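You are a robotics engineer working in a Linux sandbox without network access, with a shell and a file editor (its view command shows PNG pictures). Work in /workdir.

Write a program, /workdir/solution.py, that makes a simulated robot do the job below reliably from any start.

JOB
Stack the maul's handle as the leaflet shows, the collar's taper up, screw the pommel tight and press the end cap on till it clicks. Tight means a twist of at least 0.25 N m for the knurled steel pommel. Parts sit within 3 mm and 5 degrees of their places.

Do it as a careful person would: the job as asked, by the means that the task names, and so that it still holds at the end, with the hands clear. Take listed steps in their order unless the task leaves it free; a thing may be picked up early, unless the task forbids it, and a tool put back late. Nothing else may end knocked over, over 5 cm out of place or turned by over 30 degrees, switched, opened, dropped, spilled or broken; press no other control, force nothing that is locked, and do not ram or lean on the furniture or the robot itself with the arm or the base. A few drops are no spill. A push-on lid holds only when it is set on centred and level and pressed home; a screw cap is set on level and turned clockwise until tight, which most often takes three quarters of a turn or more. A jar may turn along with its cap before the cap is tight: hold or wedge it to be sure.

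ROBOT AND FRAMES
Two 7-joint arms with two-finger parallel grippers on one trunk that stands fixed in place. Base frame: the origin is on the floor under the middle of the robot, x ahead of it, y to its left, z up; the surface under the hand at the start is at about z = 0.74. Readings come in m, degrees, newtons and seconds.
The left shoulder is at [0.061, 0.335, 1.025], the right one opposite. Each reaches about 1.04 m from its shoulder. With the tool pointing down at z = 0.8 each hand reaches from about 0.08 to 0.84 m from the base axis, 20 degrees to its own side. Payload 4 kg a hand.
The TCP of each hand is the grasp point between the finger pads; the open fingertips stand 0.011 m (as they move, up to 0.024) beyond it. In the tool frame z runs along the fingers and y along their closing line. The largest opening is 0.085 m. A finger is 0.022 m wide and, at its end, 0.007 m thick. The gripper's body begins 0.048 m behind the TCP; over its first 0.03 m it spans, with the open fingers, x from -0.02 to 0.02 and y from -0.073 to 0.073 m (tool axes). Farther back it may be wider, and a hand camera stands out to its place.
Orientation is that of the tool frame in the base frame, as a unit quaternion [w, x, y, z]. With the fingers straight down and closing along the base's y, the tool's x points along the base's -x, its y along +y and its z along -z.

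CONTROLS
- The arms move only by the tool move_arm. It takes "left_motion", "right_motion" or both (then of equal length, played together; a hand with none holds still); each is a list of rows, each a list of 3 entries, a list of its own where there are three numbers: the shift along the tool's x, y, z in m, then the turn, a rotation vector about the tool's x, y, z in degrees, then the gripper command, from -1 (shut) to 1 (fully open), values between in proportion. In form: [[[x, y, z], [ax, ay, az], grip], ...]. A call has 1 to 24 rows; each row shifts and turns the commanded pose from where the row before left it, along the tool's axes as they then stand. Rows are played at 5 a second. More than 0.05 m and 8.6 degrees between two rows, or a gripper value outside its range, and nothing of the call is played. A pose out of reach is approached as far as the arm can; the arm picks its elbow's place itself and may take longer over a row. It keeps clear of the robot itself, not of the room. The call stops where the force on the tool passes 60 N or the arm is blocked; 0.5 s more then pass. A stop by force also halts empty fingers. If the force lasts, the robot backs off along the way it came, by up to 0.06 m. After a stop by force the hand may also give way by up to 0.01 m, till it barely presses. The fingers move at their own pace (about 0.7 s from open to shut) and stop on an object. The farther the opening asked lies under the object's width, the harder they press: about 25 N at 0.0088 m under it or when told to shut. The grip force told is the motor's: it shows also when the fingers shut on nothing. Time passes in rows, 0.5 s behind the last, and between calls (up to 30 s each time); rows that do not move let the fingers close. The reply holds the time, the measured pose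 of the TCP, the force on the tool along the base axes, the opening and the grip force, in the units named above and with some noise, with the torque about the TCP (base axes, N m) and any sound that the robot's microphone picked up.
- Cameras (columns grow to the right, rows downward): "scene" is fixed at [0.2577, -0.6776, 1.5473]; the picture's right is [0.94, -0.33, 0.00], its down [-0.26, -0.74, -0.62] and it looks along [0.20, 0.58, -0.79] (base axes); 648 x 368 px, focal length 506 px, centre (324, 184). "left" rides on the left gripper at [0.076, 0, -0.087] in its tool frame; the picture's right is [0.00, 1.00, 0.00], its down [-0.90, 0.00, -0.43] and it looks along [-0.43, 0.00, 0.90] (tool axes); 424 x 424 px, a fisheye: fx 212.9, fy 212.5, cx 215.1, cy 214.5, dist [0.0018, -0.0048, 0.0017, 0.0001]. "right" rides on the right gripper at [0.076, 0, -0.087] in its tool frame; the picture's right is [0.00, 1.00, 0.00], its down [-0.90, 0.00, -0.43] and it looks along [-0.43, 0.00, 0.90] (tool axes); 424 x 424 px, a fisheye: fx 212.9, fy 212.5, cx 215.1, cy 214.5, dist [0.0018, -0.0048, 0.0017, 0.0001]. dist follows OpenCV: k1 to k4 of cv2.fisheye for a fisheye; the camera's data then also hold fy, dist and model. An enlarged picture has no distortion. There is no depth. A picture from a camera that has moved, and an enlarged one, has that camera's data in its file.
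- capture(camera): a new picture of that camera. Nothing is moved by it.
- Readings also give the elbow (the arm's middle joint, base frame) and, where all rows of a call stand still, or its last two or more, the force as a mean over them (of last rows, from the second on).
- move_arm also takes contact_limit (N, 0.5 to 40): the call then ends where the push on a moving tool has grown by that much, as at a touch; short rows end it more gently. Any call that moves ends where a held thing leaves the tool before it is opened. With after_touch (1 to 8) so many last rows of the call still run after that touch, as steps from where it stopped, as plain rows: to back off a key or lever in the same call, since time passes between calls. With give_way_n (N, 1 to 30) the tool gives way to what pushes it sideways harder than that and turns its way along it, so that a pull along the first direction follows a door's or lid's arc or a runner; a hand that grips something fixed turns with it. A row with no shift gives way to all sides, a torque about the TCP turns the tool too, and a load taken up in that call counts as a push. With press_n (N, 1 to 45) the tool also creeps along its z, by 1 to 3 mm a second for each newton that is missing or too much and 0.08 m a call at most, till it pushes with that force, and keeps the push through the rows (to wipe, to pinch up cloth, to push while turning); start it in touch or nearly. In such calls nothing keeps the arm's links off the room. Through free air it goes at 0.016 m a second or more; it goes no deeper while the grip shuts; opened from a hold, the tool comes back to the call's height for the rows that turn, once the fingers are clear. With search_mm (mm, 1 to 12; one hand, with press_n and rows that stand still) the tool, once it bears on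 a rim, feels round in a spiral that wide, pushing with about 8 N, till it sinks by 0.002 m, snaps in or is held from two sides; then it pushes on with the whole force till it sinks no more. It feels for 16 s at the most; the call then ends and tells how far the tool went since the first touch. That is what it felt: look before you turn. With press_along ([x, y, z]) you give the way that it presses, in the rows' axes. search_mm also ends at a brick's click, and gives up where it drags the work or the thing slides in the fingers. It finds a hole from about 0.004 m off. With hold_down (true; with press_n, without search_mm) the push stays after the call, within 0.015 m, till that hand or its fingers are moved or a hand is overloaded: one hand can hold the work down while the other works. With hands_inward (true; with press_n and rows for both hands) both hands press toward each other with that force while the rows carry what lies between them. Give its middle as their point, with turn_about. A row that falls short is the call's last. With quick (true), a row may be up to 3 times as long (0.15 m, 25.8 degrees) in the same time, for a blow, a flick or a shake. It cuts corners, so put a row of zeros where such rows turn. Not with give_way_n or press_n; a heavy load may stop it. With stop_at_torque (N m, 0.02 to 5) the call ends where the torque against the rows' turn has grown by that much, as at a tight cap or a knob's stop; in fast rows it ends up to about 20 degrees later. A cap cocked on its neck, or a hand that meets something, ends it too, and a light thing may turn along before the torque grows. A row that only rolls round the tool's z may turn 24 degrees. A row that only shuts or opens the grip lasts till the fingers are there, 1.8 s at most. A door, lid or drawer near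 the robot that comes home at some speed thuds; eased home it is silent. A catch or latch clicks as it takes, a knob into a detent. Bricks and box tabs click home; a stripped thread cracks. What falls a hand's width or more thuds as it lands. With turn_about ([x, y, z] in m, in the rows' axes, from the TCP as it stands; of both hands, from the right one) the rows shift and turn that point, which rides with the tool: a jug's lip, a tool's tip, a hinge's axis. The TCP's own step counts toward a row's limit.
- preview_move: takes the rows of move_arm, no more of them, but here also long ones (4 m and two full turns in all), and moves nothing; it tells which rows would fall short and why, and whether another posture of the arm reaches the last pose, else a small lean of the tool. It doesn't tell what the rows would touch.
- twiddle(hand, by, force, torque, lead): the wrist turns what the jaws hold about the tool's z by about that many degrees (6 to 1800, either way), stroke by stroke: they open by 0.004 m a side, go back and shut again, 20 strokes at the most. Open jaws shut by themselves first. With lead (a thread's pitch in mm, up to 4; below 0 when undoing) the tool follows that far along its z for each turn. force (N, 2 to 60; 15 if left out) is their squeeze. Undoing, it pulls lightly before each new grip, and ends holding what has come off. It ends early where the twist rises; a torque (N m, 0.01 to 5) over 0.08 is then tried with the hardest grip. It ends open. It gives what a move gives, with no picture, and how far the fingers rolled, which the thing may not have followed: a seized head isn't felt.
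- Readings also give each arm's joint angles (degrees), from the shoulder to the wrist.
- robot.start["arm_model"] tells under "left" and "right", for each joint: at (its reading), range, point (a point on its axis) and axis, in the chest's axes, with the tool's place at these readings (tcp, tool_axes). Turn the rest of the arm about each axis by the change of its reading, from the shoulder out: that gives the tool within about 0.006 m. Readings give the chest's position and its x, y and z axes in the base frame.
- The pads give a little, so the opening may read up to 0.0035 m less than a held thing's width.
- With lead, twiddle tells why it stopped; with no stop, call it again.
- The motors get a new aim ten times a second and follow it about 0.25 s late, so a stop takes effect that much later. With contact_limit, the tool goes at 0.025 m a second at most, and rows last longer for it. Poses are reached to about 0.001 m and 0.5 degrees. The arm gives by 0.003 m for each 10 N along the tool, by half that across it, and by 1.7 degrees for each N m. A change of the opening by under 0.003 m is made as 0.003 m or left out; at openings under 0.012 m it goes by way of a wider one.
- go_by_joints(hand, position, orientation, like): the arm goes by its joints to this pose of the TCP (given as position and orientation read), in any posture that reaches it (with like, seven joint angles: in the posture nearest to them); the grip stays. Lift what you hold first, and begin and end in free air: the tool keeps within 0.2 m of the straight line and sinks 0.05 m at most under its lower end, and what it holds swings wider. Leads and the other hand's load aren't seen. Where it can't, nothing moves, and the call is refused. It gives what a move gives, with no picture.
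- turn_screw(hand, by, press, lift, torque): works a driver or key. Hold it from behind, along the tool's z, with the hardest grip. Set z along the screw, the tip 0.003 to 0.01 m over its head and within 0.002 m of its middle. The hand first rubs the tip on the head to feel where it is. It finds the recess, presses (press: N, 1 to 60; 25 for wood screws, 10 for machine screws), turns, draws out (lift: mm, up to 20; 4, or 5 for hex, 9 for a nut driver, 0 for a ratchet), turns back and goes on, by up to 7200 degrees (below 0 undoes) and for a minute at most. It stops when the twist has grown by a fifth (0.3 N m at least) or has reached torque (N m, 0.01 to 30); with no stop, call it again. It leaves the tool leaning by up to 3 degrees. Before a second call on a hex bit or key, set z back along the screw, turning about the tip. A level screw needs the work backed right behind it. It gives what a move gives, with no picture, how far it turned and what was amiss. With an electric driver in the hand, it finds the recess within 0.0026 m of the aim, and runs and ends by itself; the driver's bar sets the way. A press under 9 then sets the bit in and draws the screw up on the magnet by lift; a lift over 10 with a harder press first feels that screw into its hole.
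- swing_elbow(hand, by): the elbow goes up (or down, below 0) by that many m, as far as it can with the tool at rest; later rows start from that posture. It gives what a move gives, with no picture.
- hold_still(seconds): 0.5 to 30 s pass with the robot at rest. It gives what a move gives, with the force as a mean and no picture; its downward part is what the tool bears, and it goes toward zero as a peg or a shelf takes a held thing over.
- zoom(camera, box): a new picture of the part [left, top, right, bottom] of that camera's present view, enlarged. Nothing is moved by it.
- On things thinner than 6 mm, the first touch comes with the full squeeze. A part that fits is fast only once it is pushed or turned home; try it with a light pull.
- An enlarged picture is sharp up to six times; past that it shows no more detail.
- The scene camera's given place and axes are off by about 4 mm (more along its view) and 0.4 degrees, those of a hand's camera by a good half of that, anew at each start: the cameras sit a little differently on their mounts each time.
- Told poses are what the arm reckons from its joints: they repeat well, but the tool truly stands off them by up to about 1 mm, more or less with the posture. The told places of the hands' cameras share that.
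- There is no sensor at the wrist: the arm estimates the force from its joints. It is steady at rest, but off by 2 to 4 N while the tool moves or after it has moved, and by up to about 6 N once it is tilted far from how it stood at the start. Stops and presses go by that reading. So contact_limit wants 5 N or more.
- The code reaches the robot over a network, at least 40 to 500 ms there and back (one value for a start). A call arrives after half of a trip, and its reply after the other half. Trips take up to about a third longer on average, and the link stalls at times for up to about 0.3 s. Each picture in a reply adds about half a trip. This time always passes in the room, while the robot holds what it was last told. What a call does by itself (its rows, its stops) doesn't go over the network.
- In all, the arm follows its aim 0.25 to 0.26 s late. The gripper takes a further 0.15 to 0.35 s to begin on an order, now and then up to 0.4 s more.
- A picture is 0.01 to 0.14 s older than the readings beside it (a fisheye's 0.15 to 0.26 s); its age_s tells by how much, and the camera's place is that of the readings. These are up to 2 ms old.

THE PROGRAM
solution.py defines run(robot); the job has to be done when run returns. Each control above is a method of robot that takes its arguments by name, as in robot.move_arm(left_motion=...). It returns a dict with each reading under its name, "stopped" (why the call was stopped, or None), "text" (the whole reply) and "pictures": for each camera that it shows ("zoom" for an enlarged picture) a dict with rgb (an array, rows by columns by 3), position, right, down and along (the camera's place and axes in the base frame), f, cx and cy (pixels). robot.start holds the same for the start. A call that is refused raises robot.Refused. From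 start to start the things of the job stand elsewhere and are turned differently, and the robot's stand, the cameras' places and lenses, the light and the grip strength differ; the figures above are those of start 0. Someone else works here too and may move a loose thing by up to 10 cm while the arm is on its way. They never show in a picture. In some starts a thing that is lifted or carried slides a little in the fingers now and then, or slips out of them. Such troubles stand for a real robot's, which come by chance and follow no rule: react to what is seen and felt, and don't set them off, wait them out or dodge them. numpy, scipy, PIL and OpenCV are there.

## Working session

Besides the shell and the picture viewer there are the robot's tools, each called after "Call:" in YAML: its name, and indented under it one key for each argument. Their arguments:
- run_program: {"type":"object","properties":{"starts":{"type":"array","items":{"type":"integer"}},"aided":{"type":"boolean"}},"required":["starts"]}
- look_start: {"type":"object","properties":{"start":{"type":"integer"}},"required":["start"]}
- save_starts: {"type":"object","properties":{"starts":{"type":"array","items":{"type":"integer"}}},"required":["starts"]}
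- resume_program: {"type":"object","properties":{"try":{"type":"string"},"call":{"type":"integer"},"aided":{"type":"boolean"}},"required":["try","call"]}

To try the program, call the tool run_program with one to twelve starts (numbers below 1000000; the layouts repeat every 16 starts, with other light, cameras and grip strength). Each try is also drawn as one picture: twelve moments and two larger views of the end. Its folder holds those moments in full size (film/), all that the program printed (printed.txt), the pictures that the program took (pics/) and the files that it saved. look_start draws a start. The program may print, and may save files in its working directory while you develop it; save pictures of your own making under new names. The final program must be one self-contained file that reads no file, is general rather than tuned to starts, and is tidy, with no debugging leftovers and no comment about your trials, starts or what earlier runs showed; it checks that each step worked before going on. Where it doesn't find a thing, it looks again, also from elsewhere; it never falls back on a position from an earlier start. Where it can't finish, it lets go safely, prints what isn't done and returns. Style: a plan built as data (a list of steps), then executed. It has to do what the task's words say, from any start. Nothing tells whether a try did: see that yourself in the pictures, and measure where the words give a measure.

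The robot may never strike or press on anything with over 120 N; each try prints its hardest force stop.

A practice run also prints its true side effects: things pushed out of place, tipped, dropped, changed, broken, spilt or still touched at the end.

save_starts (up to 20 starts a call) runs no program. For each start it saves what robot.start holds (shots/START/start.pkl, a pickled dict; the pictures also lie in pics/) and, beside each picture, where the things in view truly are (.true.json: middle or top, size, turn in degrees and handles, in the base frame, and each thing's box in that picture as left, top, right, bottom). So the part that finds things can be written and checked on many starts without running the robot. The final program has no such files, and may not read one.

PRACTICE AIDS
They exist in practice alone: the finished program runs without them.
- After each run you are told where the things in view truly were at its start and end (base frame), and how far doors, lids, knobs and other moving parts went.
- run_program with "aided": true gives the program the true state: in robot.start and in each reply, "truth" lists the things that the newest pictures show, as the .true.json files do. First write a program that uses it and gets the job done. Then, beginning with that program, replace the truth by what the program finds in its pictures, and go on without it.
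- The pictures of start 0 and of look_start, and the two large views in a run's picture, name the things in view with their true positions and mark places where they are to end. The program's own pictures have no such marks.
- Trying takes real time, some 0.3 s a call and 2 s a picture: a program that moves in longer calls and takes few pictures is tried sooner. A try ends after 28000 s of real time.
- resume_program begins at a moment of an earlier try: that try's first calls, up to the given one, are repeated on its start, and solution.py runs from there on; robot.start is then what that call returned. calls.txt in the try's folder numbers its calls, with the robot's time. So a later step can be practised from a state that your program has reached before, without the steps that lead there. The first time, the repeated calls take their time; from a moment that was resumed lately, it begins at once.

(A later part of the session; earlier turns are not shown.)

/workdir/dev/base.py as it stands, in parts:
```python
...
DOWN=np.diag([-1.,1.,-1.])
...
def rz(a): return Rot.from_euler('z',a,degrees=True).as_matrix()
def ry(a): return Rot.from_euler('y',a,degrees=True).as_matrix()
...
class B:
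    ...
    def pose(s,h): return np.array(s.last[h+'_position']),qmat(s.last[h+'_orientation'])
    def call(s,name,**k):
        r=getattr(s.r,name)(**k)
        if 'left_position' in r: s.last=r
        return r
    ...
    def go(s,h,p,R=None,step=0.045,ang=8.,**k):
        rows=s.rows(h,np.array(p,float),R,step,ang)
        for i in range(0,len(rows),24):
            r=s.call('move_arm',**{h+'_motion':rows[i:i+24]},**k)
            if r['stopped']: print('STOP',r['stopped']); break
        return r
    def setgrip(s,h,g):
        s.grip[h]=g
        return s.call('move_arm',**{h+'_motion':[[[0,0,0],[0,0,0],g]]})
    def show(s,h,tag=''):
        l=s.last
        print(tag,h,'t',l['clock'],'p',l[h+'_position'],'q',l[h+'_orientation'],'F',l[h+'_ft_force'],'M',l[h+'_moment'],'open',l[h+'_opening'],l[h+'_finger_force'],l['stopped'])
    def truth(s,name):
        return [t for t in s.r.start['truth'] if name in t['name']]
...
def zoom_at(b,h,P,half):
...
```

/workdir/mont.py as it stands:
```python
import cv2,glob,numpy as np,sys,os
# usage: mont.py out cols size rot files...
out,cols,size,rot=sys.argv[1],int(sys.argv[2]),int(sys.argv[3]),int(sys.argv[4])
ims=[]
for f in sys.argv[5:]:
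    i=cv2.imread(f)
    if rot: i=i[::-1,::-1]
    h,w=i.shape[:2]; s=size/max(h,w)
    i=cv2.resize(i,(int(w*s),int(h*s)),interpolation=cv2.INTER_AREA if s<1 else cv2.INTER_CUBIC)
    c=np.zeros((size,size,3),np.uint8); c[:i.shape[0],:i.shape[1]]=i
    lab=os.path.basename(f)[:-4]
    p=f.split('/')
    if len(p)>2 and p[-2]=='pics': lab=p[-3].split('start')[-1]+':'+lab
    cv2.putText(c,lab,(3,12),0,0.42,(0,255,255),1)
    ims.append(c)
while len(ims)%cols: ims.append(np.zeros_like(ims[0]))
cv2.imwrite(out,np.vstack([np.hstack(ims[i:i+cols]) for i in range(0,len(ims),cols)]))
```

View /workdir/v/a.png

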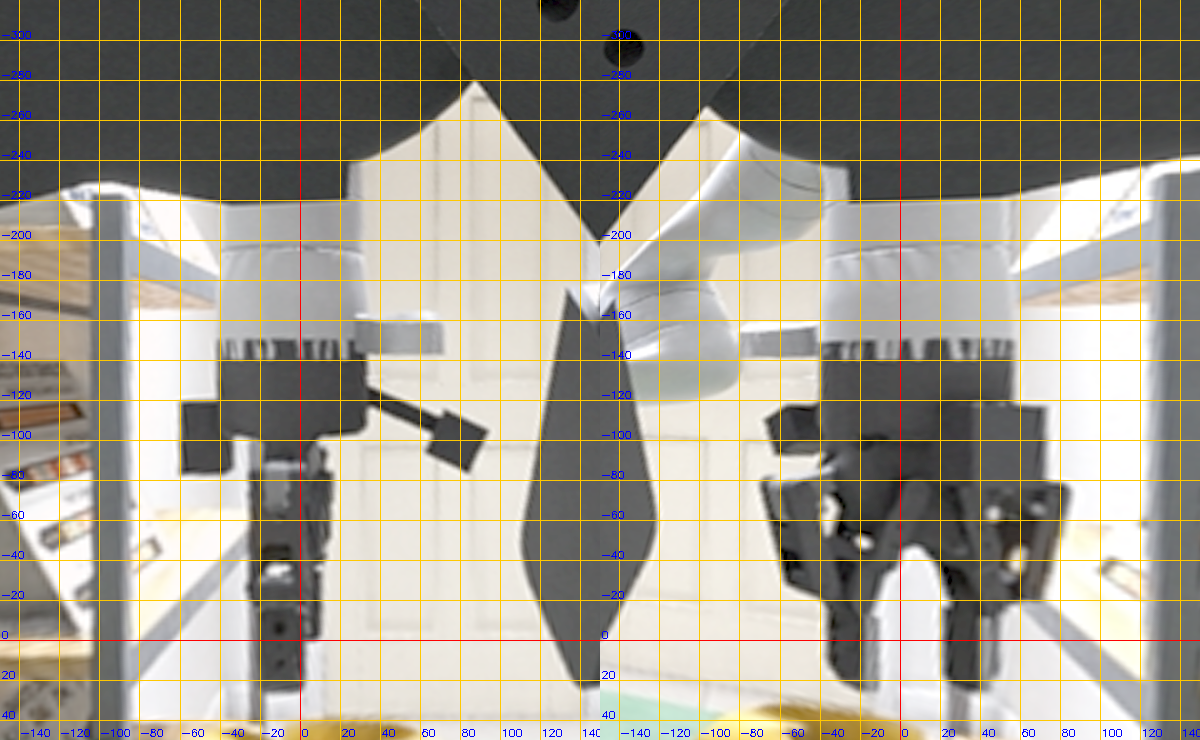

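```bash
cd /workdir; python3 -c "
import pickle,numpy as np
for s in range(16):
    d=pickle.load(open(f'shots/{s}/start.pkl','rb'))
    o=''
    for h in('left','right'):
        p=np.array(d[h+'_position']);e=np.array(d[h+'_elbow']);sh=np.array([0.061,0.335 if h=='left' else -0.335])
        az=np.degrees(np.arctan2(*(p-e)[1::-1])); a2=np.degrees(np.arctan2(*(p[:2]-sh)[::-1]))
        o+=' %s %s az %.0f sw %.0f |'%(np.round(p,2),np.round(d[h+'_joint angles']).astype(int),az,a2)
    c=d['pictures']['left']
    print(s,o,c['f'],c['rgb'].shape,d['pictures']['right']['f'],d['chest position'])
"
```

```text
0  [0.45 0.1  1.11] [ 14  21 -24  72   8  89 142] az -39 sw -31 | [ 0.38 -0.26  1.14] [124 -30  73  89  28  99 132] az 49 sw 14 | 212.9 (424, 424, 3) 212.9 [-0.0, -0.0002, 1.0247]
1  [0.54 0.05 1.06] [ 22  37 -20  53  12  92 143] az -38 sw -31 | [ 0.38 -0.26  1.14] [125 -30  72  89  29 100 131] az 50 sw 14 | 212.9 (424, 424, 3) 212.9 [0.0, 0.0, 1.0249]
2  [0.45 0.09 1.12] [ 19  22 -21  67   8  93 142] az -39 sw -32 | [ 0.47 -0.27  1.08] [-37  35 -82  82  35  92 138] az 43 sw 9 | 212.9 (424, 424, 3) 212.9 [-0.0001, 0.0001, 1.0248]
3  [0.42 0.2  1.13] [  3  10 -21  82   4  89 156] az -26 sw -21 | [ 0.45 -0.11  1.08] [ 12  20 -25  78   9  84 143] az 38 sw 30 | 212.9 (424, 424, 3) 212.9 [-0.0, -0.0001, 1.0246]
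4  [0.39 0.49 1.15] [  -8    7   22   81   -3   93 -151] az 28 sw 25 | [0.38 0.01 1.08] [ 50  22   4  74  -2  85 134] az 47 sw 48 | 212.9 (424, 424, 3) 212.9 [0.0001, -0.0001, 1.025]
5  [0.42 0.18 1.09] [ -8  14 -38  85   9  84 149] az -32 sw -23 | [ 0.44 -0.15  1.12] [ -1  18 -39  76  11  90 143] az 38 sw 27 | 212.9 (424, 424, 3) 212.9 [0.0001, 0.0, 1.0248]
6  [0.43 0.33 1.07] [-54  35 -92  90  35  91 142] az -39 sw -1 | [ 0.45 -0.08  1.04] [ 18  24 -21  80   8  78 140] az 41 sw 33 | 212.9 (424, 424, 3) 212.9 [0.0, 0.0001, 1.0248]
7  [0.43 0.18 1.12] [ -5  15 -37  80   9  89 148] az -33 sw -24 | [ 0.44 -0.14  1.05] [  0  20 -37  86  12  78 142] az 40 sw 27 | 212.9 (424, 424, 3) 212.9 [-0.0001, -0.0001, 1.0248]
8  [0.46 0.29 1.08] [-26  16 -41  86  11  82 164] az -17 sw -6 | [ 0.37 -0.08  1.13] [ 39  12   0  78   0  91 141] az 40 sw 40 | 212.9 (424, 424, 3) 212.9 [0.0001, -0.0, 1.0248]
9  [0.43 0.33 1.14] [  60   23   92   82  -23   98 -152] az 27 sw -1 | [ 0.45 -0.08  1.09] [ 19  23 -22  71   8  88 141] az 41 sw 33 | 212.9 (424, 424, 3) 212.9 [0.0, -0.0001, 1.0251]
10  [0.42 0.34 1.12] [118 -32  80  86  32  98 146] az -35 sw 1 | [ 0.45 -0.07  1.11] [ 24  23 -15  66   6  91 142] az 40 sw 34 | 212.9 (424, 424, 3) 212.9 [0.0001, 0.0, 1.0248]
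11  [0.47 0.27 1.06] [137 -44  83  88  44  96 129] az -52 sw -9 | [ 0.45 -0.09  1.13] [ 18  21 -21  67   8  93 142] az 39 sw 32 | 212.9 (424, 424, 3) 212.9 [0.0, 0.0001, 1.0248]
12  [0.48 0.26 1.07] [-27  24 -57  82  20  85 151] az -30 sw -10 | [ 0.43 -0.17  1.1 ] [-14  18 -52  82  15  87 142] az 39 sw 24 | 212.9 (424, 424, 3) 212.9 [0.0001, 0.0001, 1.0248]
13  [0.44 0.13 1.08] [  6  18 -30  80   9  84 144] az -37 sw -28 | [ 0.41 -0.2   1.07] [-19  15 -50  90  11  81 148] az 33 sw 21 | 212.9 (424, 424, 3) 212.9 [0.0002, -0.0, 1.0246]
14  [0.47 0.27 1.08] [-34  26 -65  83  23  86 149] az -32 sw -9 | [ 0.44 -0.12  1.06] [  2  22 -38  82  14  80 139] az 42 sw 29 | 212.9 (424, 424, 3) 212.9 [-0.0001, -0.0, 1.0249]
15  [0.48 0.25 1.05] [141 -38  95  87  38  89 135] az -46 sw -11 | [ 0.49 -0.24  1.04] [-25  28 -57  84  23  81 147] az 34 sw 12 | 212.9 (424, 424, 3) 212.9 [0.0001, 0.0, 1.0248]
```

```bash
cd /workdir; cat >> dev/base.py <<'E'
SH={'left':np.array([0.061,0.335,1.025]),'right':np.array([0.061,-0.335,1.025])}
def azim(h,p): return math.degrees(math.atan2(p[1]-SH[h][1],p[0]-SH[h][0]))
def ori(yaw,pitch=0): return rz(yaw)@DOWN@ry(pitch)
def quat(R):
    q=Rot.from_matrix(R).as_quat(); return [q[3],q[0],q[1],q[2]]
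def tipz(o): return 0.011+math.sqrt(0.0575**2-(0.037-(0.085-o)/2)**2)-0.044
def gcmd(o): return float(np.clip(o/0.085*2-1,-1,1))
def yaw_now(b,h):
    p,R=b.pose(h); y=math.degrees(math.atan2(-R[0,1],R[1,1])); c=azim(h,p)+180
    return c+(y-c+180)%360-180
def goy(b,h,p,yaw=None,step=0.045,**k):
    p=np.array(p,float); p0,R0=b.pose(h); y0=yaw_now(b,h)
    if yaw is None: yaw=y0
    n=max(1,int(math.ceil(max(np.linalg.norm(p-p0)/step,abs(yaw-y0)/8))))
    rows=[];Rp=R0
    for i in range(1,n+1):
        Rn=ori(y0+(yaw-y0)*i/n)
        rows.append([(Rp.T@(p-p0)/n).tolist(),Rot.from_matrix(Rp.T@Rn).as_rotvec(degrees=True).tolist(),b.grip[h]]); Rp=Rn
    for i in range(0,n,24):
        r=b.call('move_arm',**{h+'_motion':rows[i:i+24]},**k)
        if r['stopped']: print('STOP',r['stopped']); break
    e=b.pose(h)[0]-p
    if np.linalg.norm(e)>0.0015: print('short',h,np.round(e,4),b.last[h+'_joint angles'])
    ex=[k for k in r if k not in b.r.start and 'joints allow' not in k]
    if ex: print({k:r[k] for k in ex})
    return r
def home(b):
    for h,s in(('left',1),('right',-1)):
        p=np.array([0.40,0.36*s,1.10]); 
        try:
            r=b.call('go_by_joints',hand=h,position=p.tolist(),orientation=quat(ori(azim(h,p)+180)),like=[0,10,0,85,0,85,0])
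            print(h,r['clock'],r[h+'_joint angles'],r['stopped'])
        except b.r.Refused as e: print('REF',h,e)
E
cat > dev/x5.py <<'E'
ORDER=['collar','black','red','shim','orange','cream','orange','cream','shim','red','black','pommel']
def run(robot):
    b=B(robot); home(b)
    T=list(robot.start['truth']); H=np.array(b.truth('head')[0]['centre']); H[2]=0.947
    top=0.824; cur=None
    for n in ORDER:
        t=[t for t in T if n in t['name']][0]; T.remove(t)
        c=np.array(t['centre']); D=t['size'][0]; z0=t['foot_top_z'][0]; th=t['size'][2]
        h='left' if c[1]>0 else 'right'
        if cur and cur!=h:
            p=[0.40,0.38*(1 if cur=='left' else -1),1.08]; goy(b,cur,p,azim(cur,p)+180)
        cur=h
        away=math.degrees(math.atan2(*(c-H)[1::-1])); mid=azim(h,c)+180
        y=away+180; y=mid+(y-mid+180)%360-180; y=np.clip(y,mid-140,mid+140)
        if np.linalg.norm((c-H)[:2])>0.15: y=mid
        b.grip[h]=gcmd(D+0.014)
        goy(b,h,[c[0],c[1],1.01],y)
        zt=(0.7555 if n!='shim' else 0.759)+tipz(D)
        goy(b,h,[c[0],c[1],zt+0.02],y)
        goy(b,h,[c[0],c[1],zt],y,step=0.01)
        zg=b.pose(h)[0][2]; hang=zg-z0
        b.setgrip(h,-1); b.show(h,n)
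        goy(b,h,[c[0],c[1],1.02],y)
        y=azim(h,H)+180
        goy(b,h,[H[0],H[1],1.017],y)
        zoom_at(b,h,H,80)
        goy(b,h,[H[0],H[1],H[2]+hang+0.004],y,step=0.02)
        if n=='pommel': break
        r=goy(b,h,[H[0],H[1],H[2]+hang-0.02],y,step=0.005,contact_limit=6); b.show(h,'thread')
        zl=max(H[2]-0.048+0.004,top+hang+0.002)
        r=goy(b,h,[H[0],H[1],zl],y,step=0.01,contact_limit=6); b.show(h,'low')
        r=b.setgrip(h,gcmd(D+0.014)); print([ (k,r[k]) for k in r if k not in robot.start and 'allow' not in k])
        goy(b,h,[H[0],H[1],1.017],y)
        top+=th
        r=robot.capture(camera=h)
        print([(t['name'][:8],t['centre'],t.get('tilt'),t.get('foot_top_z')) for t in r['truth'] if np.hypot(t['centre'][0]-H[0],t['centre'][1]-H[1])<0.03][-2:])
    zoom_at(b,h,H,80)
E
cat dev/base.py dev/x5.py > solution.py
```

```text
(no output)
```

Call:
run_program:
  starts: [0]
  aided: true

```text
start 0: the program ran to its end; ended at 264 s after 161 calls; force stops 0; side effects: maul pommel is still touched; picture: runs/006_start0/film.png
truly, at the start (base frame, m): maul head middle [0.428, -0.022, 0.851], turned 64.0 degrees; brass collar middle [0.429, -0.369, 0.76], turned -45.0 degrees; black leather washer middle [0.622, 0.133, 0.758], turned -175.0 degrees; red leather washer middle [0.393, -0.14, 0.758], turned 50.0 degrees; brass shim middle [0.485, -0.286, 0.763], turned -88.0 degrees; orange leather washer middle [0.626, 0.045, 0.759], turned -133.0 degrees; cream leather washer middle [0.489, -0.225, 0.759], turned -2.0 degrees; orange leather washer middle [0.624, -0.336, 0.759], turned 98.0 degrees; cream leather washer middle [0.428, 0.185, 0.759], turned -107.0 degrees; brass shim middle [0.475, 0.084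, 0.763], turned -88.0 degrees; red leather washer middle [0.362, 0.067, 0.758], turned 116.0 degrees; black leather washer middle [0.598, -0.072, 0.758], turned -1.0 degrees; knurled steel pommel middle [0.507, 0.016, 0.76], turned -67.0 degrees; brass end cap middle [0.475, -0.095, 0.76], turned 115.0 degrees; maul board middle [0.509, -0.055, 0.753], turned -88.0 degrees
truly, at the end (base frame, m): maul head middle [0.428, -0.022, 0.851], turned 64.0 degrees; brass collar middle [0.428, -0.022, 0.832], turned -5.0 degrees; black leather washer middle [0.429, -0.023, 0.843], turned 157.0 degrees; red leather washer middle [0.428, -0.023, 0.852], turned -165.0 degrees; brass shim middle [0.428, -0.023, 0.858], turned -60.0 degrees; orange leather washer middle [0.428, -0.022, 0.865], turned -148.0 degrees; cream leather washer middle [0.428, -0.022, 0.876], turned 26.0 degrees; orange leather washer middle [0.428, -0.022, 0.887], turned 141.0 degrees; cream leather washer middle [0.428, -0.022, 0.898], turned -129.0 degrees; brass shim middle [0.428, -0.022, 0.905], turned 161.0 degrees; red leather washer middle [0.429, -0.022, 0.911], turned -27.0 degrees; black leather washer middle [0.428, -0.022, 0.92], turned 28.0 degrees; knurled steel pommel middle [0.428, -0.022, 0.958], turned -138.0 degrees; brass end cap middle [0.475, -0.095, 0.76], turned 115.0 degrees; maul board middle [0.509, -0.055, 0.753], turned -88.0 degrees; maul leaflet middle [0.813, -0.154, 0.873], turned -88.0 degrees
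e', [0.58, 0.45, 1.1]), ('right_mean force', [0.21, -0.48, -1.42])]
[('orange l', [0.428, -0.022, 0.887], 0, [0.882, 0.893]), ('cream le', [0.428, -0.022, 0.898], 0, [0.893, 0.904])]
shim left t 192.2 p [0.4747, 0.0842, 0.7827] q [-0.001, 0.84, 0.543, -0.002] F [-0.2, 0.1, 1.2] M [-0.01, -0.1, 0.1] open 0.0327 24.6 None
thread left t 200.5 p [0.4285, -0.0219, 0.9476] q [0.001, 0.926, -0.378, 0.002] F [1.0, 1.3, 0.4] M [-0.25, 0.13, 0.07] open 0.0327 24.7 None
low left t 202.0 p [0.4278, -0.0222, 0.926] q [-0.003, 0.926, -0.378, -0.002] F [1.7, 1.0, 3.0] M [-0.27, 0.29, 0.03] open 0.0327 24.5 None
[('left_mean force', [2.11, 0.94, 1.43]), ('right_mean force', [-0.18, 0.18, -0.1])]
[('cream le', [0.428, -0.022, 0.898], 0, [0.892, 0.903]), ('brass sh', [0.428, -0.022, 0.905], 0, [0.903, 0.906])]
red left t 213.0 p [0.3624, 0.0664, 0.7791] q [0.0, 0.654, 0.757, -0.003] F [0.8, 0.3, 1.9] M [-0.14, 0.01, 0.01] open 0.0314 24.6 None
short left [-0.0022 -0.001   0.0003] [58.4, 14.0, 21.5, 96.0, -5.0, 70.7, -134.1]
thread left t 221.8 p [0.4275, -0.0216, 0.9516] q [0.0, 0.926, -0.377, -0.002] F [0.7, 1.2, 0.8] M [-0.29, 0.0, 0.04] open 0.0314 24.2 None
low left t 223.1 p [0.4277, -0.0219, 0.9316] q [0.0, 0.928, -0.373, 0.002] F [1.8, 1.0, 0.6] M [-0.23, 0.37, 0.11] open 0.0314 24.8 None
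[('left_mean force', [1.84, 1.04, 0.68]), ('right_mean force', [0.16, 0.08, -0.54])]
[('brass sh', [0.428, -0.022, 0.905], 0, [0.903, 0.906]), ('red leat', [0.429, -0.022, 0.911], 0, [0.906, 0.915])]
short left [ 0.002  -0.0006 -0.0008] [4.0, 4.5, 13.5, 95.8, -0.9, 79.6, 2.5]
black right t 236.3 p [0.598, -0.0732, 0.7795] q [-0.002, 0.974, 0.227, 0.003] F [-0.2, -0.5, -0.2] M [0.07, -0.06, 0.03] open 0.03 25.0 None
thread right t 243.7 p [0.4277, -0.022, 0.9527] q [-0.001, 0.938, 0.346, -0.003] F [0.4, -0.1, -0.3] M [0.11, -0.12, 0.09] open 0.029 24.9 None
low right t 244.7 p [0.4277, -0.0223, 0.9418] q [-0.001, 0.938, 0.346, 0.003] F [-0.2, 0.2, -0.6] M [0.02, -0.22, 0.15] open 0.029 24.2 None
[('left_mean force', [0.34, -0.26, 0.01]), ('right_mean force', [-0.23, 0.3, -0.6])]
[('red leat', [0.429, -0.022, 0.911], 0, [0.906, 0.915]), ('black le', [0.428, -0.022, 0.92], 0, [0.915, 0.924])]
short left [0.0006 0.0021 0.0014] [37.3, 34.0, 5.3, 65.7, -3.3, 80.5, -58.5]
short left [ 0.0009 -0.0012 -0.0004] [37.7, 47.1, 4.5, 83.3, -4.1, 49.9, -57.6]
pommel left t 258.2 p [0.5065, 0.0163, 0.7789] q [0.003, 0.975, 0.222, -0.001] F [1.1, -0.2, 0.4] M [-0.02, 0.25, 0.03] open 0.037 25.1 None
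```

```bash
cd /workdir; head -22 runs/006_start0/printed.txt | cut -c1-260; grep -i -c sound runs/006_start0/printed.txt; tail -3 runs/006_start0/calls.txt; P=runs/006_start0/pics; python3 mont.py v/a.png 4 360 1 $(ls $P/*zoom.png | sed -n '1p;2p;4p;5p;8p;11p;12p;13p')
```

```text
left 7.8 [0.4, 3.8, 6.1, 92.6, -0.5, 83.6, 1.7] None
right 15.1 [1.5, 3.8, 7.4, 92.7, -0.5, 83.5, 1.7] None
collar right t 20.6 p [0.4296, -0.3686, 0.7779] q [-0.001, 0.999, -0.047, 0.004] F [0.4, -0.2, 0.1] M [0.1, -0.04, 0.0] open 0.0413 25.3 None
short right [-0.0018  0.0002  0.0007] [29.4, 25.5, -16.3, 80.0, 7.1, 75.2, -5.2]
thread right t 27.3 p [0.4279, -0.0217, 0.9507] q [0.0, 0.938, 0.348, 0.003] F [0.5, -0.8, -2.3] M [0.04, 0.02, -0.08] open 0.0413 24.1 None
low right t 29.8 p [0.428, -0.0221, 0.9032] q [-0.001, 0.939, 0.344, 0.002] F [-0.4, 0.4, -1.7] M [-0.13, -0.11, -0.09] open 0.0413 24.5 None
[('left_mean force', [1.21, -0.99, -0.78]), ('right_mean force', [0.0, -0.13, -1.42])]
[('maul hea', [0.428, -0.022, 0.851], 0, [0.754, 0.947]), ('brass co', [0.428, -0.022, 0.832], 0, [0.826, 0.839])]
short left [0.0006 0.0014 0.001 ] [16.2, 52.6, -5.8, 70.9, 5.5, 56.8, -2.7]
black left t 41.5 p [0.6223, 0.1327, 0.7789] q [-0.001, 0.985, -0.171, 0.001] F [0.8, 0.1, 0.6] M [-0.12, 0.11, -0.05] open 0.0297 24.8 None
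thread left t 47.8 p [0.4281, -0.0218, 0.9517] q [0.0, 0.927, -0.375, 0.001] F [2.3, -0.8, -0.3] M [-0.09, 0.25, 0.07] open 0.0297 25.4 None
low left t 50.3 p [0.4282, -0.0219, 0.9034] q [0.0, 0.927, -0.375, 0.001] F [2.0, 0.5, -0.6] M [-0.13, 0.37, 0.02] open 0.0297 24.6 None
[('left_mean force', [1.92, 0.53, -0.55]), ('right_mean force', [0.27, -0.66, -1.16])]
[('brass co', [0.428, -0.022, 0.832], 0, [0.826, 0.839]), ('black le', [0.429, -0.022, 0.843], 0, [0.839, 0.848])]
short left [-0.0004 -0.0005  0.0022] [-0.8, 4.6, 8.2, 95.0, -0.3, 80.8, 1.4]
red right t 63.6 p [0.3924, -0.1404, 0.7788] q [0.003, -0.598, 0.802, -0.002] F [0.0, -0.6, -0.1] M [0.08, -0.09, 0.05] open 0.0317 24.7 None
thread right t 72.8 p [0.4281, -0.0225, 0.952] q [-0.001, 0.939, 0.344, -0.001] F [0.8, -0.1, 0.2] M [0.08, 0.04, 0.01] open 0.0317 25.1 None
low right t 75.3 p [0.4271, -0.0215, 0.9024] q [0.0, 0.939, 0.345, -0.001] F [1.5, -0.2, -0.6] M [-0.1, 0.01, 0.03] open 0.0317 24.9 None
[('left_mean force', [0.69, 0.87, 0.2]), ('right_mean force', [0.97, -0.16, -0.37])]
[('black le', [0.429, -0.022, 0.843], 0, [0.839, 0.848]), ('red leat', [0.428, -0.023, 0.852], 0, [0.848, 0.857])]
short right [-0.0006  0.0013 -0.0013] [-7.3, 19.3, -18.0, 91.2, 6.1, 70.4, -5.3]
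short right [-0.0001 -0.0016 -0.    ] [-4.3, 36.6, -14.2, 108.6, 14.2, 36.5, -12.2]
0
159 262.5 s zoom
160 263.7 s move_arm
161 263.7 s zoom
```

View /workdir/v/a.png

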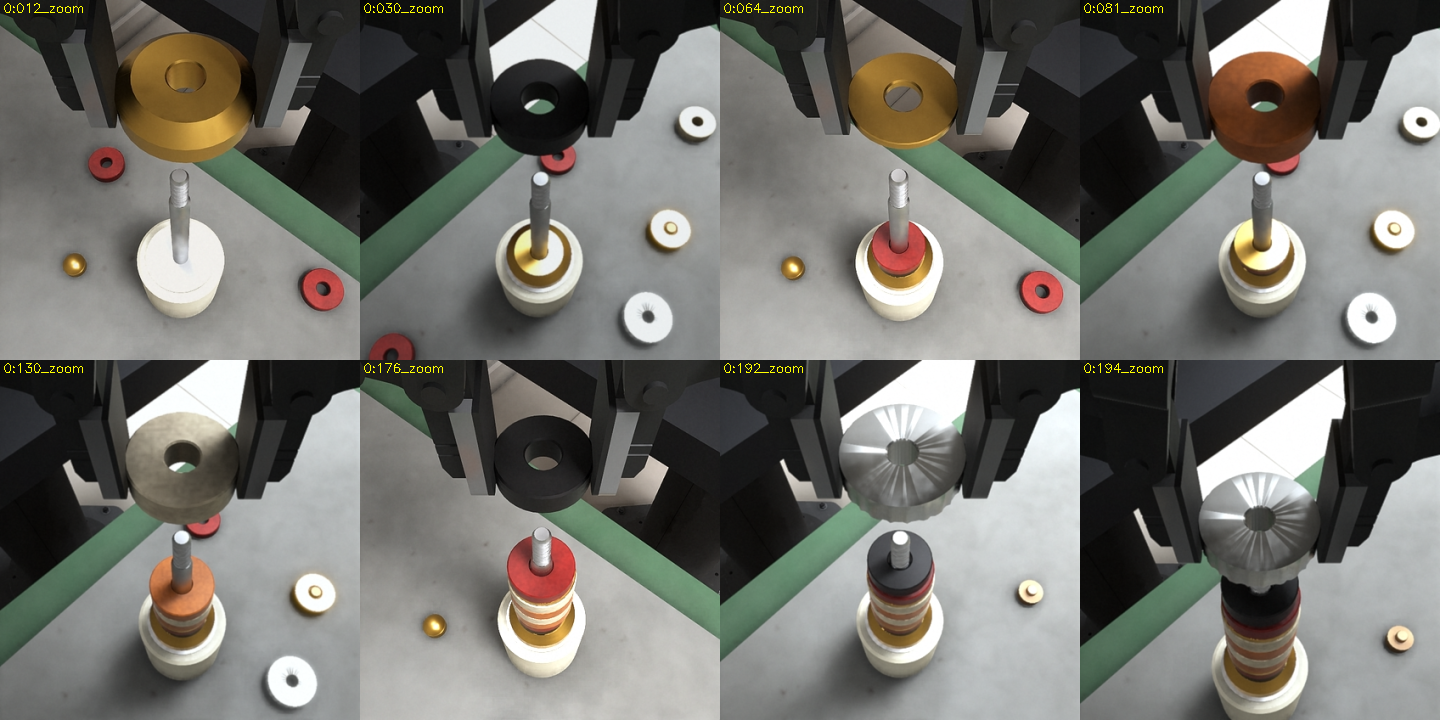

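```bash
cd /workdir; cat > dev/x6.py <<'E'
def tr(b,r,tag=''):
    r2=b.r.capture(camera='left')
    print(tag,[(t['name'][:9],t['centre'],t.get('yaw'),t.get('tilt')) for t in r2['truth'] if 'pommel' in t['name'] or 'head' in t['name'] or 'cap' in t['name']])
def extra(b,r):
    print({k:r[k] for k in r if k not in KEYS and 'allow' not in k and 'mean' not in k and k!='truth'})
KEYS=['stopped','text','clock','pictures','chest position','chest axes']+[h+'_'+k for h in('left','right') for k in('position','orientation','ft_force','moment','opening','finger_force','joint angles','elbow')]
def run(robot):
    b=B(robot); h='left'; b.grip[h]=-1
    b.last=robot.hold_still(seconds=0.5)
    p,R=b.pose(h)
    r=goy(b,h,p-[0,0,0.015],step=0.001,contact_limit=5); b.show(h,'touch'); extra(b,r); tr(b,r)
    for i in range(3):
        r=b.call('twiddle',hand=h,by=360,force=15,lead=1.5); b.show(h,'tw'); extra(b,r); tr(b,r)
    print(r['text'])
E
cat dev/base.py dev/x6.py > solution.py
```

```text
(no output)
```

Call:
resume_program:
  try: "006_start0"
  call: 160
  aided: true

```text
start 0: the program ran to its end; ended at 358 s after 9 calls; force stops 0; side effects: none; picture: runs/007_start0/film.png
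truly, at the start (base frame, m): maul head middle [0.428, -0.022, 0.851], turned 64.0 degrees; brass collar middle [0.429, -0.369, 0.76], turned -45.0 degrees; black leather washer middle [0.622, 0.133, 0.758], turned -175.0 degrees; red leather washer middle [0.393, -0.14, 0.758], turned 50.0 degrees; brass shim middle [0.485, -0.286, 0.763], turned -88.0 degrees; orange leather washer middle [0.626, 0.045, 0.759], turned -133.0 degrees; cream leather washer middle [0.489, -0.225, 0.759], turned -2.0 degrees; orange leather washer middle [0.624, -0.336, 0.759], turned 98.0 degrees; cream leather washer middle [0.428, 0.185, 0.759], turned -107.0 degrees; brass shim middle [0.475, 0.084, 0.763], turned -88.0 degrees; red leather washer middle [0.362, 0.067, 0.758], turned 116.0 degrees; black leather washer middle [0.598, -0.072, 0.758], turned -1.0 degrees; knurled steel pommel middle [0.507, 0.016, 0.76], turned -67.0 degrees; brass end cap middle [0.475, -0.095, 0.76], turned 115.0 degrees; maul board middle [0.509, -0.055, 0.753], turned -88.0 degrees
truly, at the end (base frame, m): maul head middle [0.429, -0.018, 0.851], turned -78.0 degrees; brass collar middle [0.429, -0.018, 0.832], turned -146.0 degrees; black leather washer middle [0.428, -0.018, 0.843], turned 15.0 degrees; red leather washer middle [0.428, -0.018, 0.852], turned 54.0 degrees; orange leather washer middle [0.429, -0.018, 0.865], turned 71.0 degrees; cream leather washer middle [0.429, -0.018, 0.876], turned -116.0 degrees; orange leather washer middle [0.429, -0.018, 0.887], turned 0.0 degrees; cream leather washer middle [0.429, -0.018, 0.898], turned 90.0 degrees; brass shim middle [0.429, -0.018, 0.905], turned 19.0 degrees; red leather washer middle [0.428, -0.018, 0.911], turned -169.0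 degrees; black leather washer middle [0.428, -0.018, 0.92], turned -113.0 degrees; knurled steel pommel middle [0.429, -0.018, 0.934], turned -138.0 degrees; brass end cap middle [0.475, -0.095, 0.76], turned 115.0 degrees; maul board middle [0.509, -0.055, 0.753], turned -88.0 degrees; maul leaflet middle [0.813, -0.154, 0.873], turned -88.0 degrees
touch left t 268.5 p [0.4273, -0.0217, 0.9616] q [0.0, 0.926, -0.378, 0.002] F [1.3, 0.5, -0.8] M [-0.12, 0.13, 0.06] open 0.037 24.5 None
{}
 [('maul head', [0.428, -0.022, 0.851], 64.0, 0), ('knurled s', [0.428, -0.022, 0.943], -138.0, 0), ('brass end', [0.475, -0.095, 0.76], 115.0, 0)]
tw left t 291.8 p [0.4271, -0.023, 0.9603] q [0.002, 0.378, 0.926, 0.0] F [1.5, -1.0, -0.1] M [0.03, 0.18, -0.03] open 0.0551 0.1 None
{'fingers rolled': 360.0, 'strokes': 3}
 [('maul head', [0.427, -0.023, 0.851], 51.0, 0), ('knurled s', [0.427, -0.023, 0.936], -138.0, 0), ('brass end', [0.475, -0.095, 0.76], 115.0, 0)]
tw left t 325.4 p [0.4278, -0.0217, 0.9596] q [0.002, 0.378, 0.926, -0.002] F [1.6, 0.8, -0.1] M [-0.2, 0.23, 0.1] open 0.0551 0.2 None
{'fingers rolled': 360.0, 'strokes': 3}
 [('maul head', [0.428, -0.022, 0.851], -5.0, 0), ('knurled s', [0.428, -0.022, 0.935], -139.0, 0), ('brass end', [0.475, -0.095, 0.76], 115.0, 0)]
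tw left t 358.4 p [0.4272, -0.0187, 0.958] q [0.002, 0.377, 0.926, 0.001] F [1.2, 1.1, -0.2] M [-0.21, 0.14, 0.09] open 0.0551 0.1 None
{'fingers rolled': 360.0, 'strokes': 3}
 [('maul head', [0.429, -0.018, 0.851], -78.0, 0), ('knurled s', [0.429, -0.018, 0.934], -138.0, 0), ('brass end', [0.475, -0.095, 0.76], 115.0, 0)]
clock: 358.4
left_position: [0.4272, -0.0187, 0.958]
left_orientation: [0.002, 0.377, 0.926, 0.001]
left_ft_force: [1.2, 1.1, -0.2]
left_mean force: [1.43, 1.23, -0.09]
left_moment: [-0.21, 0.14, 0.09]
left_opening: 0.0551
left_finger_force: 0.1
left_joint angles: [14.1, 41.6, -54.9, 80.4, 34.4, 75.3, 153.8]
left_elbow: [0.3291, 0.271, 1.343]
right_position: [0.4003, -0.3789, 1.0806]
right_orientation: [0.002, 0.998, -0.065, 0.001]
right_ft_force: [0.1, 0.2, -0.5]
right_mean force: [-0.08, 0.19, -0.44]
right_moment: [-0.09, -0.1, 0.01]
right_opening: 0.0446
right_finger_force: 0.0
right_joint angles: [-13.0, 4.7, -5.2, 95.2, 0.6, 79.9, 0.2]
right_elbow: [0.092, -0.3429, 1.4441]
chest position: [-0.0, -0.0002, 1.0247]
chest axes: [[1.0, 0.0, 0.0], [0.0, 1.0, 0.0], [0.0, 0.0, 1.0]]
fingers rolled: 360.0
strokes: 3
```

```bash
cd /workdir; cat >> dev/base.py <<'E'
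KEYS=['stopped','text','clock','pictures','chest position','chest axes']+[h+'_'+k for h in('left','right') for k in('position','orientation','ft_force','moment','opening','finger_force','joint angles','elbow')]
def extra(b,r):
    print('   ',{k:r[k] for k in r if k not in KEYS and 'allow' not in k and 'mean' not in k and k!='truth'})
def tr(b,h='left',tag=''):
    r2=b.r.capture(camera=h)
    print('   ',tag,[(t['name'][:9],t['centre'],t.get('yaw'),t.get('tilt')) for t in r2['truth'] if 'pommel' in t['name'] or 'head' in t['name'] or 'cap' in t['name']])
E
cat > dev/x6.py <<'E'
def run(robot):
    b=B(robot); h='left'; b.grip[h]=-1
    b.last=robot.hold_still(seconds=0.5)
    p,R=b.pose(h)
    H=np.array([0.428,-0.022,0.807])
    r=goy(b,h,p-[0,0,0.028],step=0.001,contact_limit=5); b.show(h,'touch'); extra(b,r); tr(b)
    b.setgrip(h,gcmd(0.05)); tr(b)
    p1,_=b.pose(h)
    goy(b,h,p1+[0,0,0.06])
    g='right'; b.grip[g]=1
    Rh=ori(270,72); back=np.array([0,-1,0.])
    goy(b,g,H+back*0.22+[0,0,0.2],270); print(b.last['right_joint angles'])
    b.go(g,H+back*0.12+[0,0,0.1],Rh); b.show(g); print(b.last['right_joint angles'])
    b.go(g,H+back*0.09,Rh); b.show(g); print(b.last['right_joint angles'])
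    robot.capture(camera=g)
    b.go(g,H+back*0.008,Rh,step=0.015); b.show(g); print(b.last['right_joint angles'])
    b.setgrip(g,-1); b.show(g); tr(b)
    robot.capture(camera=g)
    robot.zoom(camera='scene',box=[220,60,400,200])
    goy(b,h,[H[0],H[1],p1[2]],step=0.02); b.show(h)
    for i in range(8):
        r=b.call('twiddle',hand=h,by=360,force=15,lead=1.5,torque=0.35); b.show(h,'tw'); extra(b,r); tr(b); print(b.last['left_joint angles'], b.last['right_moment'])
        if r['fingers rolled']<350: break
    robot.zoom(camera='scene',box=[220,60,400,200])
    print(r['text'][-300:])
E
cat dev/base.py dev/x6.py > solution.py
```

```text
(no output)
```

Call:
resume_program:
  try: "006_start0"
  call: 160
  aided: true

```text
start 0: the program ran to its end; ended at 419 s after 25 calls; force stops 0; side effects: maul head is still touched; picture: runs/008_start0/film.png
truly, at the start (base frame, m): maul head middle [0.428, -0.022, 0.851], turned 64.0 degrees; brass collar middle [0.429, -0.369, 0.76], turned -45.0 degrees; black leather washer middle [0.622, 0.133, 0.758], turned -175.0 degrees; red leather washer middle [0.393, -0.14, 0.758], turned 50.0 degrees; brass shim middle [0.485, -0.286, 0.763], turned -88.0 degrees; orange leather washer middle [0.626, 0.045, 0.759], turned -133.0 degrees; cream leather washer middle [0.489, -0.225, 0.759], turned -2.0 degrees; orange leather washer middle [0.624, -0.336, 0.759], turned 98.0 degrees; cream leather washer middle [0.428, 0.185, 0.759], turned -107.0 degrees; brass shim middle [0.475, 0.084, 0.763], turned -88.0 degrees; red leather washer middle [0.362, 0.067, 0.758], turned 116.0 degrees; black leather washer middle [0.598, -0.072, 0.758], turned -1.0 degrees; knurled steel pommel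 middle [0.507, 0.016, 0.76], turned -67.0 degrees; brass end cap middle [0.475, -0.095, 0.76], turned 115.0 degrees; maul board middle [0.509, -0.055, 0.753], turned -88.0 degrees
truly, at the end (base frame, m): maul head middle [0.429, -0.023, 0.851], turned 64.0 degrees; brass collar middle [0.429, -0.022, 0.832], turned -5.0 degrees; black leather washer middle [0.429, -0.023, 0.843], turned 156.0 degrees; red leather washer middle [0.429, -0.023, 0.852], turned -165.0 degrees; brass shim middle [0.428, -0.023, 0.858], turned -60.0 degrees; orange leather washer middle [0.428, -0.022, 0.865], turned -148.0 degrees; cream leather washer middle [0.429, -0.022, 0.876], turned 26.0 degrees; orange leather washer middle [0.429, -0.022, 0.887], turned 141.0 degrees; cream leather washer middle [0.429, -0.022, 0.898], turned -129.0 degrees; brass shim middle [0.429, -0.022, 0.905], turned 161.0 degrees; red leather washer middle [0.429, -0.023, 0.911], turned -27.0 degrees; black leather washer middle [0.428, -0.022, 0.92], turned 27.0 degrees; knurled steel pommel middle [0.429, -0.023, 0.931], turned -156.0 degrees; maul board middle [0.509, -0.055, 0.753], turned -88.0 degrees; maul leaflet middle [0.813, -0.154, 0.873], turned -88.0 degrees
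[-0.416, 0.573, 0.573, 0.412] F [-0.3, -1.1, -3.9] M [0.41, -0.14, 0.08] open 0.0848 0.1 None
[-37.5, 85.2, -56.6, 117.1, -46.2, 15.6, 151.5]
 right t 285.2 p [0.4277, -0.0301, 0.8071] q [-0.416, 0.574, 0.572, 0.414] F [-0.1, -1.2, -4.6] M [0.48, -0.16, 0.18] open 0.0571 24.8 None
     [('maul head', [0.428, -0.022, 0.851], 64.0, 0), ('knurled s', [0.428, -0.022, 0.936], -138.0, 0), ('brass end', [0.475, -0.095, 0.76], 115.0, 0)]
 left t 286.6 p [0.4277, -0.0227, 0.954] q [0.0, 0.926, -0.378, -0.001] F [0.5, 0.0, 0.5] M [0.02, 0.06, 0.08] open 0.0505 0.0 None
tw left t 309.8 p [0.4283, -0.0225, 0.9523] q [0.0, 0.378, 0.926, 0.002] F [1.3, 1.5, 0.3] M [-0.31, 0.15, -0.03] open 0.0551 0.1 None
    {'fingers rolled': 360.0, 'strokes': 3}
     [('maul head', [0.428, -0.022, 0.851], 64.0, 0), ('knurled s', [0.428, -0.022, 0.935], -137.0, 0), ('brass end', [0.475, -0.095, 0.76], 115.0, 0)]
[14.7, 42.7, -55.0, 79.7, 35.1, 75.6, 153.3] [0.47, -0.19, 0.21]
tw left t 342.5 p [0.4281, -0.022, 0.9519] q [0.002, 0.377, 0.926, 0.003] F [1.4, -0.8, -0.9] M [0.08, 0.1, 0.17] open 0.0551 0.0 None
    {'fingers rolled': 360.0, 'strokes': 3}
     [('maul head', [0.428, -0.022, 0.851], 64.0, 0), ('knurled s', [0.428, -0.023, 0.934], -138.0, 0), ('brass end', [0.475, -0.095, 0.76], 115.0, 0)]
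[14.7, 42.4, -54.7, 80.2, 35.1, 75.1, 153.2] [0.34, -0.16, 0.2]
tw left t 376.1 p [0.4284, -0.0225, 0.9506] q [0.002, 0.377, 0.926, 0.001] F [0.6, 0.4, 0.6] M [-0.08, 0.05, 0.08] open 0.0551 0.1 None
    {'fingers rolled': 360.0, 'strokes': 3}
     [('maul head', [0.428, -0.023, 0.851], 64.0, 0), ('knurled s', [0.428, -0.023, 0.932], -138.0, 0), ('brass end', [0.475, -0.095, 0.76], 115.0, 0)]
[14.6, 42.4, -54.6, 80.4, 35.0, 74.7, 153.2] [0.34, -0.19, 0.07]
tw left t 419.0 p [0.4283, -0.0222, 0.9488] q [0.003, 0.19, 0.982, -0.001] F [0.8, -0.4, 0.5] M [0.03, 0.11, -0.02] open 0.0551 0.1 the twist at the wrist rose to the torque asked for
    {'fingers rolled': 338.0, 'strokes': 4}
     [('maul head', [0.429, -0.023, 0.851], 64.0, 0), ('knurled s', [0.429, -0.023, 0.931], -156.0, 0), ('brass end', [0.475, -0.095, 0.76], 115.0, 0)]
[16.6, 40.3, -49.1, 80.9, 31.1, 72.3, 133.7] [0.58, -0.06, 0.24]
ht_joint angles: [-37.6, 85.5, -56.8, 117.2, -45.9, 15.1, 151.5]
right_elbow: [0.387, -0.5921, 1.0631]
chest position: [-0.0, -0.0002, 1.0247]
chest axes: [[1.0, 0.0, 0.0], [0.0, 1.0, 0.0], [0.0, 0.0, 1.0]]
fingers rolled: 338.0
strokes: 4
stopped: the twist at the wrist rose to the torque asked for
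```

```bash
cd /workdir; head -16 runs/008_start0/printed.txt | cut -c1-220; P=runs/008_start0/pics; python3 mont.py v/a.png 2 560 0 $(ls $P/*zoom.png | tail -2) $(ls $P/*right.png | tail -2)
```

```text
STOP stopped in row 24 (left hand): the force on the tool changed by as much as was asked; the commanded pose now lies on the row's line, as far along as the tool got
short left [ 0.0002 -0.0003  0.0064] [36.9, 31.9, -11.1, 81.1, 6.4, 67.4, -4.4]
{'stopped in row 24 (left hand)': "the force on the tool changed by as much as was asked; the commanded pose now lies on the row's line, as far along as the tool got"}
touch left t 270.5 p [0.4279, -0.0222, 0.9544] q [0.0, 0.926, -0.378, 0.002] F [1.5, -0.6, 0.3] M [-0.03, 0.18, 0.05] open 0.037 24.5 stopped in row 24 (left hand): the force on the tool changed by as much as was asked; 
    {'stopped in row 24 (left hand)': "the force on the tool changed by as much as was asked; the commanded pose now lies on the row's line, as far along as the tool got"}
     [('maul head', [0.428, -0.022, 0.851], 64.0, 0), ('knurled s', [0.428, -0.022, 0.936], -138.0, 0), ('brass end', [0.475, -0.095, 0.76], 115.0, 0)]
     [('maul head', [0.428, -0.022, 0.851], 64.0, 0), ('knurled s', [0.428, -0.022, 0.936], -138.0, 0), ('brass end', [0.475, -0.095, 0.76], 115.0, 0)]
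[-4.9, 13.3, -22.3, 99.9, 5.4, 67.8, 71.2]
 right t 280.3 p [0.4285, -0.1416, 0.9073] q [-0.414, 0.571, 0.573, 0.417] F [-0.5, -1.1, -4.2] M [0.42, -0.15, 0.19] open 0.0848 0.1 None
[-43.7, 57.0, -40.3, 118.3, -52.3, 48.2, 150.7]
 right t 281.5 p [0.4278, -0.1117, 0.8059] q [-0.418, 0.571, 0.57, 0.417] F [-0.6, -0.6, -3.7] M [0.23, -0.12, 0.14] open 0.0848 0.0 None
[-40.2, 74.3, -39.7, 115.8, -53.0, 37.0, 161.1]
 right t 283.3 p [0.4275, -0.0298, 0.808] q [-0.416, 0.573, 0.573, 0.412] F [-0.3, -1.1, -3.9] M [0.41, -0.14, 0.08] open 0.0848 0.1 None
[-37.5, 85.2, -56.6, 117.1, -46.2, 15.6, 151.5]
 right t 285.2 p [0.4277, -0.0301, 0.8071] q [-0.416, 0.574, 0.572, 0.414] F [-0.1, -1.2, -4.6] M [0.48, -0.16, 0.18] open 0.0571 24.8 None
     [('maul head', [0.428, -0.022, 0.851], 64.0, 0), ('knurled s', [0.428, -0.022, 0.936], -138.0, 0), ('brass end', [0.475, -0.095, 0.76], 115.0, 0)]
```

View /workdir/v/a.png

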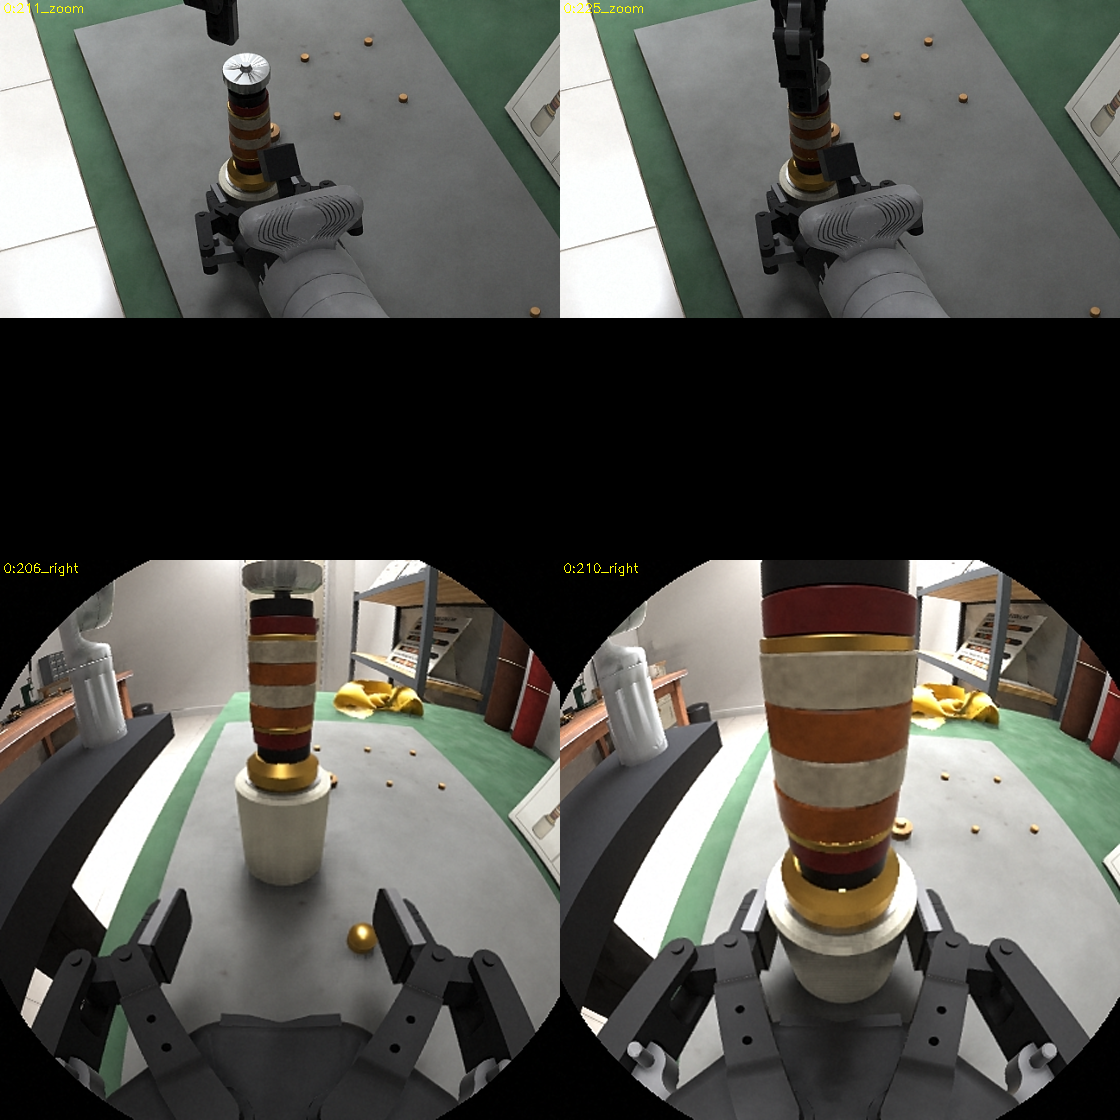

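```bash
cd /workdir; tail -4 runs/008_start0/calls.txt; cat > dev/x7.py <<'E'
def run(robot):
    b=B(robot); h='left'; g='right'; b.grip[g]=-1
    b.last=robot.hold_still(seconds=0.5)
    b.grip[h]=gcmd(0.05)
    b.call('move_arm',left_motion=[[[0,0,0],[0,0,-20],b.grip[h]]]*4)
    b.setgrip(h,-1); b.show(h)
    for i in range(14):
        r=b.call('move_arm',left_motion=[[[0,0,0],[0,0,2.0],-1],[[0,0,0],[0,0,0],-1],[[0,0,0],[0,0,0],-1]])
        t=[t for t in robot.capture(camera='left')['truth'] if 'pommel' in t['name'] or 'head' in t['name']] if i%2 else []
        print(i,'%.1f'%yaw_now(b,h),r['left_moment'][2],r['right_moment'][2],[x['yaw'] for x in t],r.get('sound'),r['stopped'])
        if abs(r['left_moment'][2])>1.2: break
    b.setgrip(h,gcmd(0.05)); b.show(h)
E
cat dev/base.py dev/x7.py > solution.py
```

```text
182 376.1 s capture
183 419.0 s twiddle
184 419.1 s capture
185 419.1 s zoom
```

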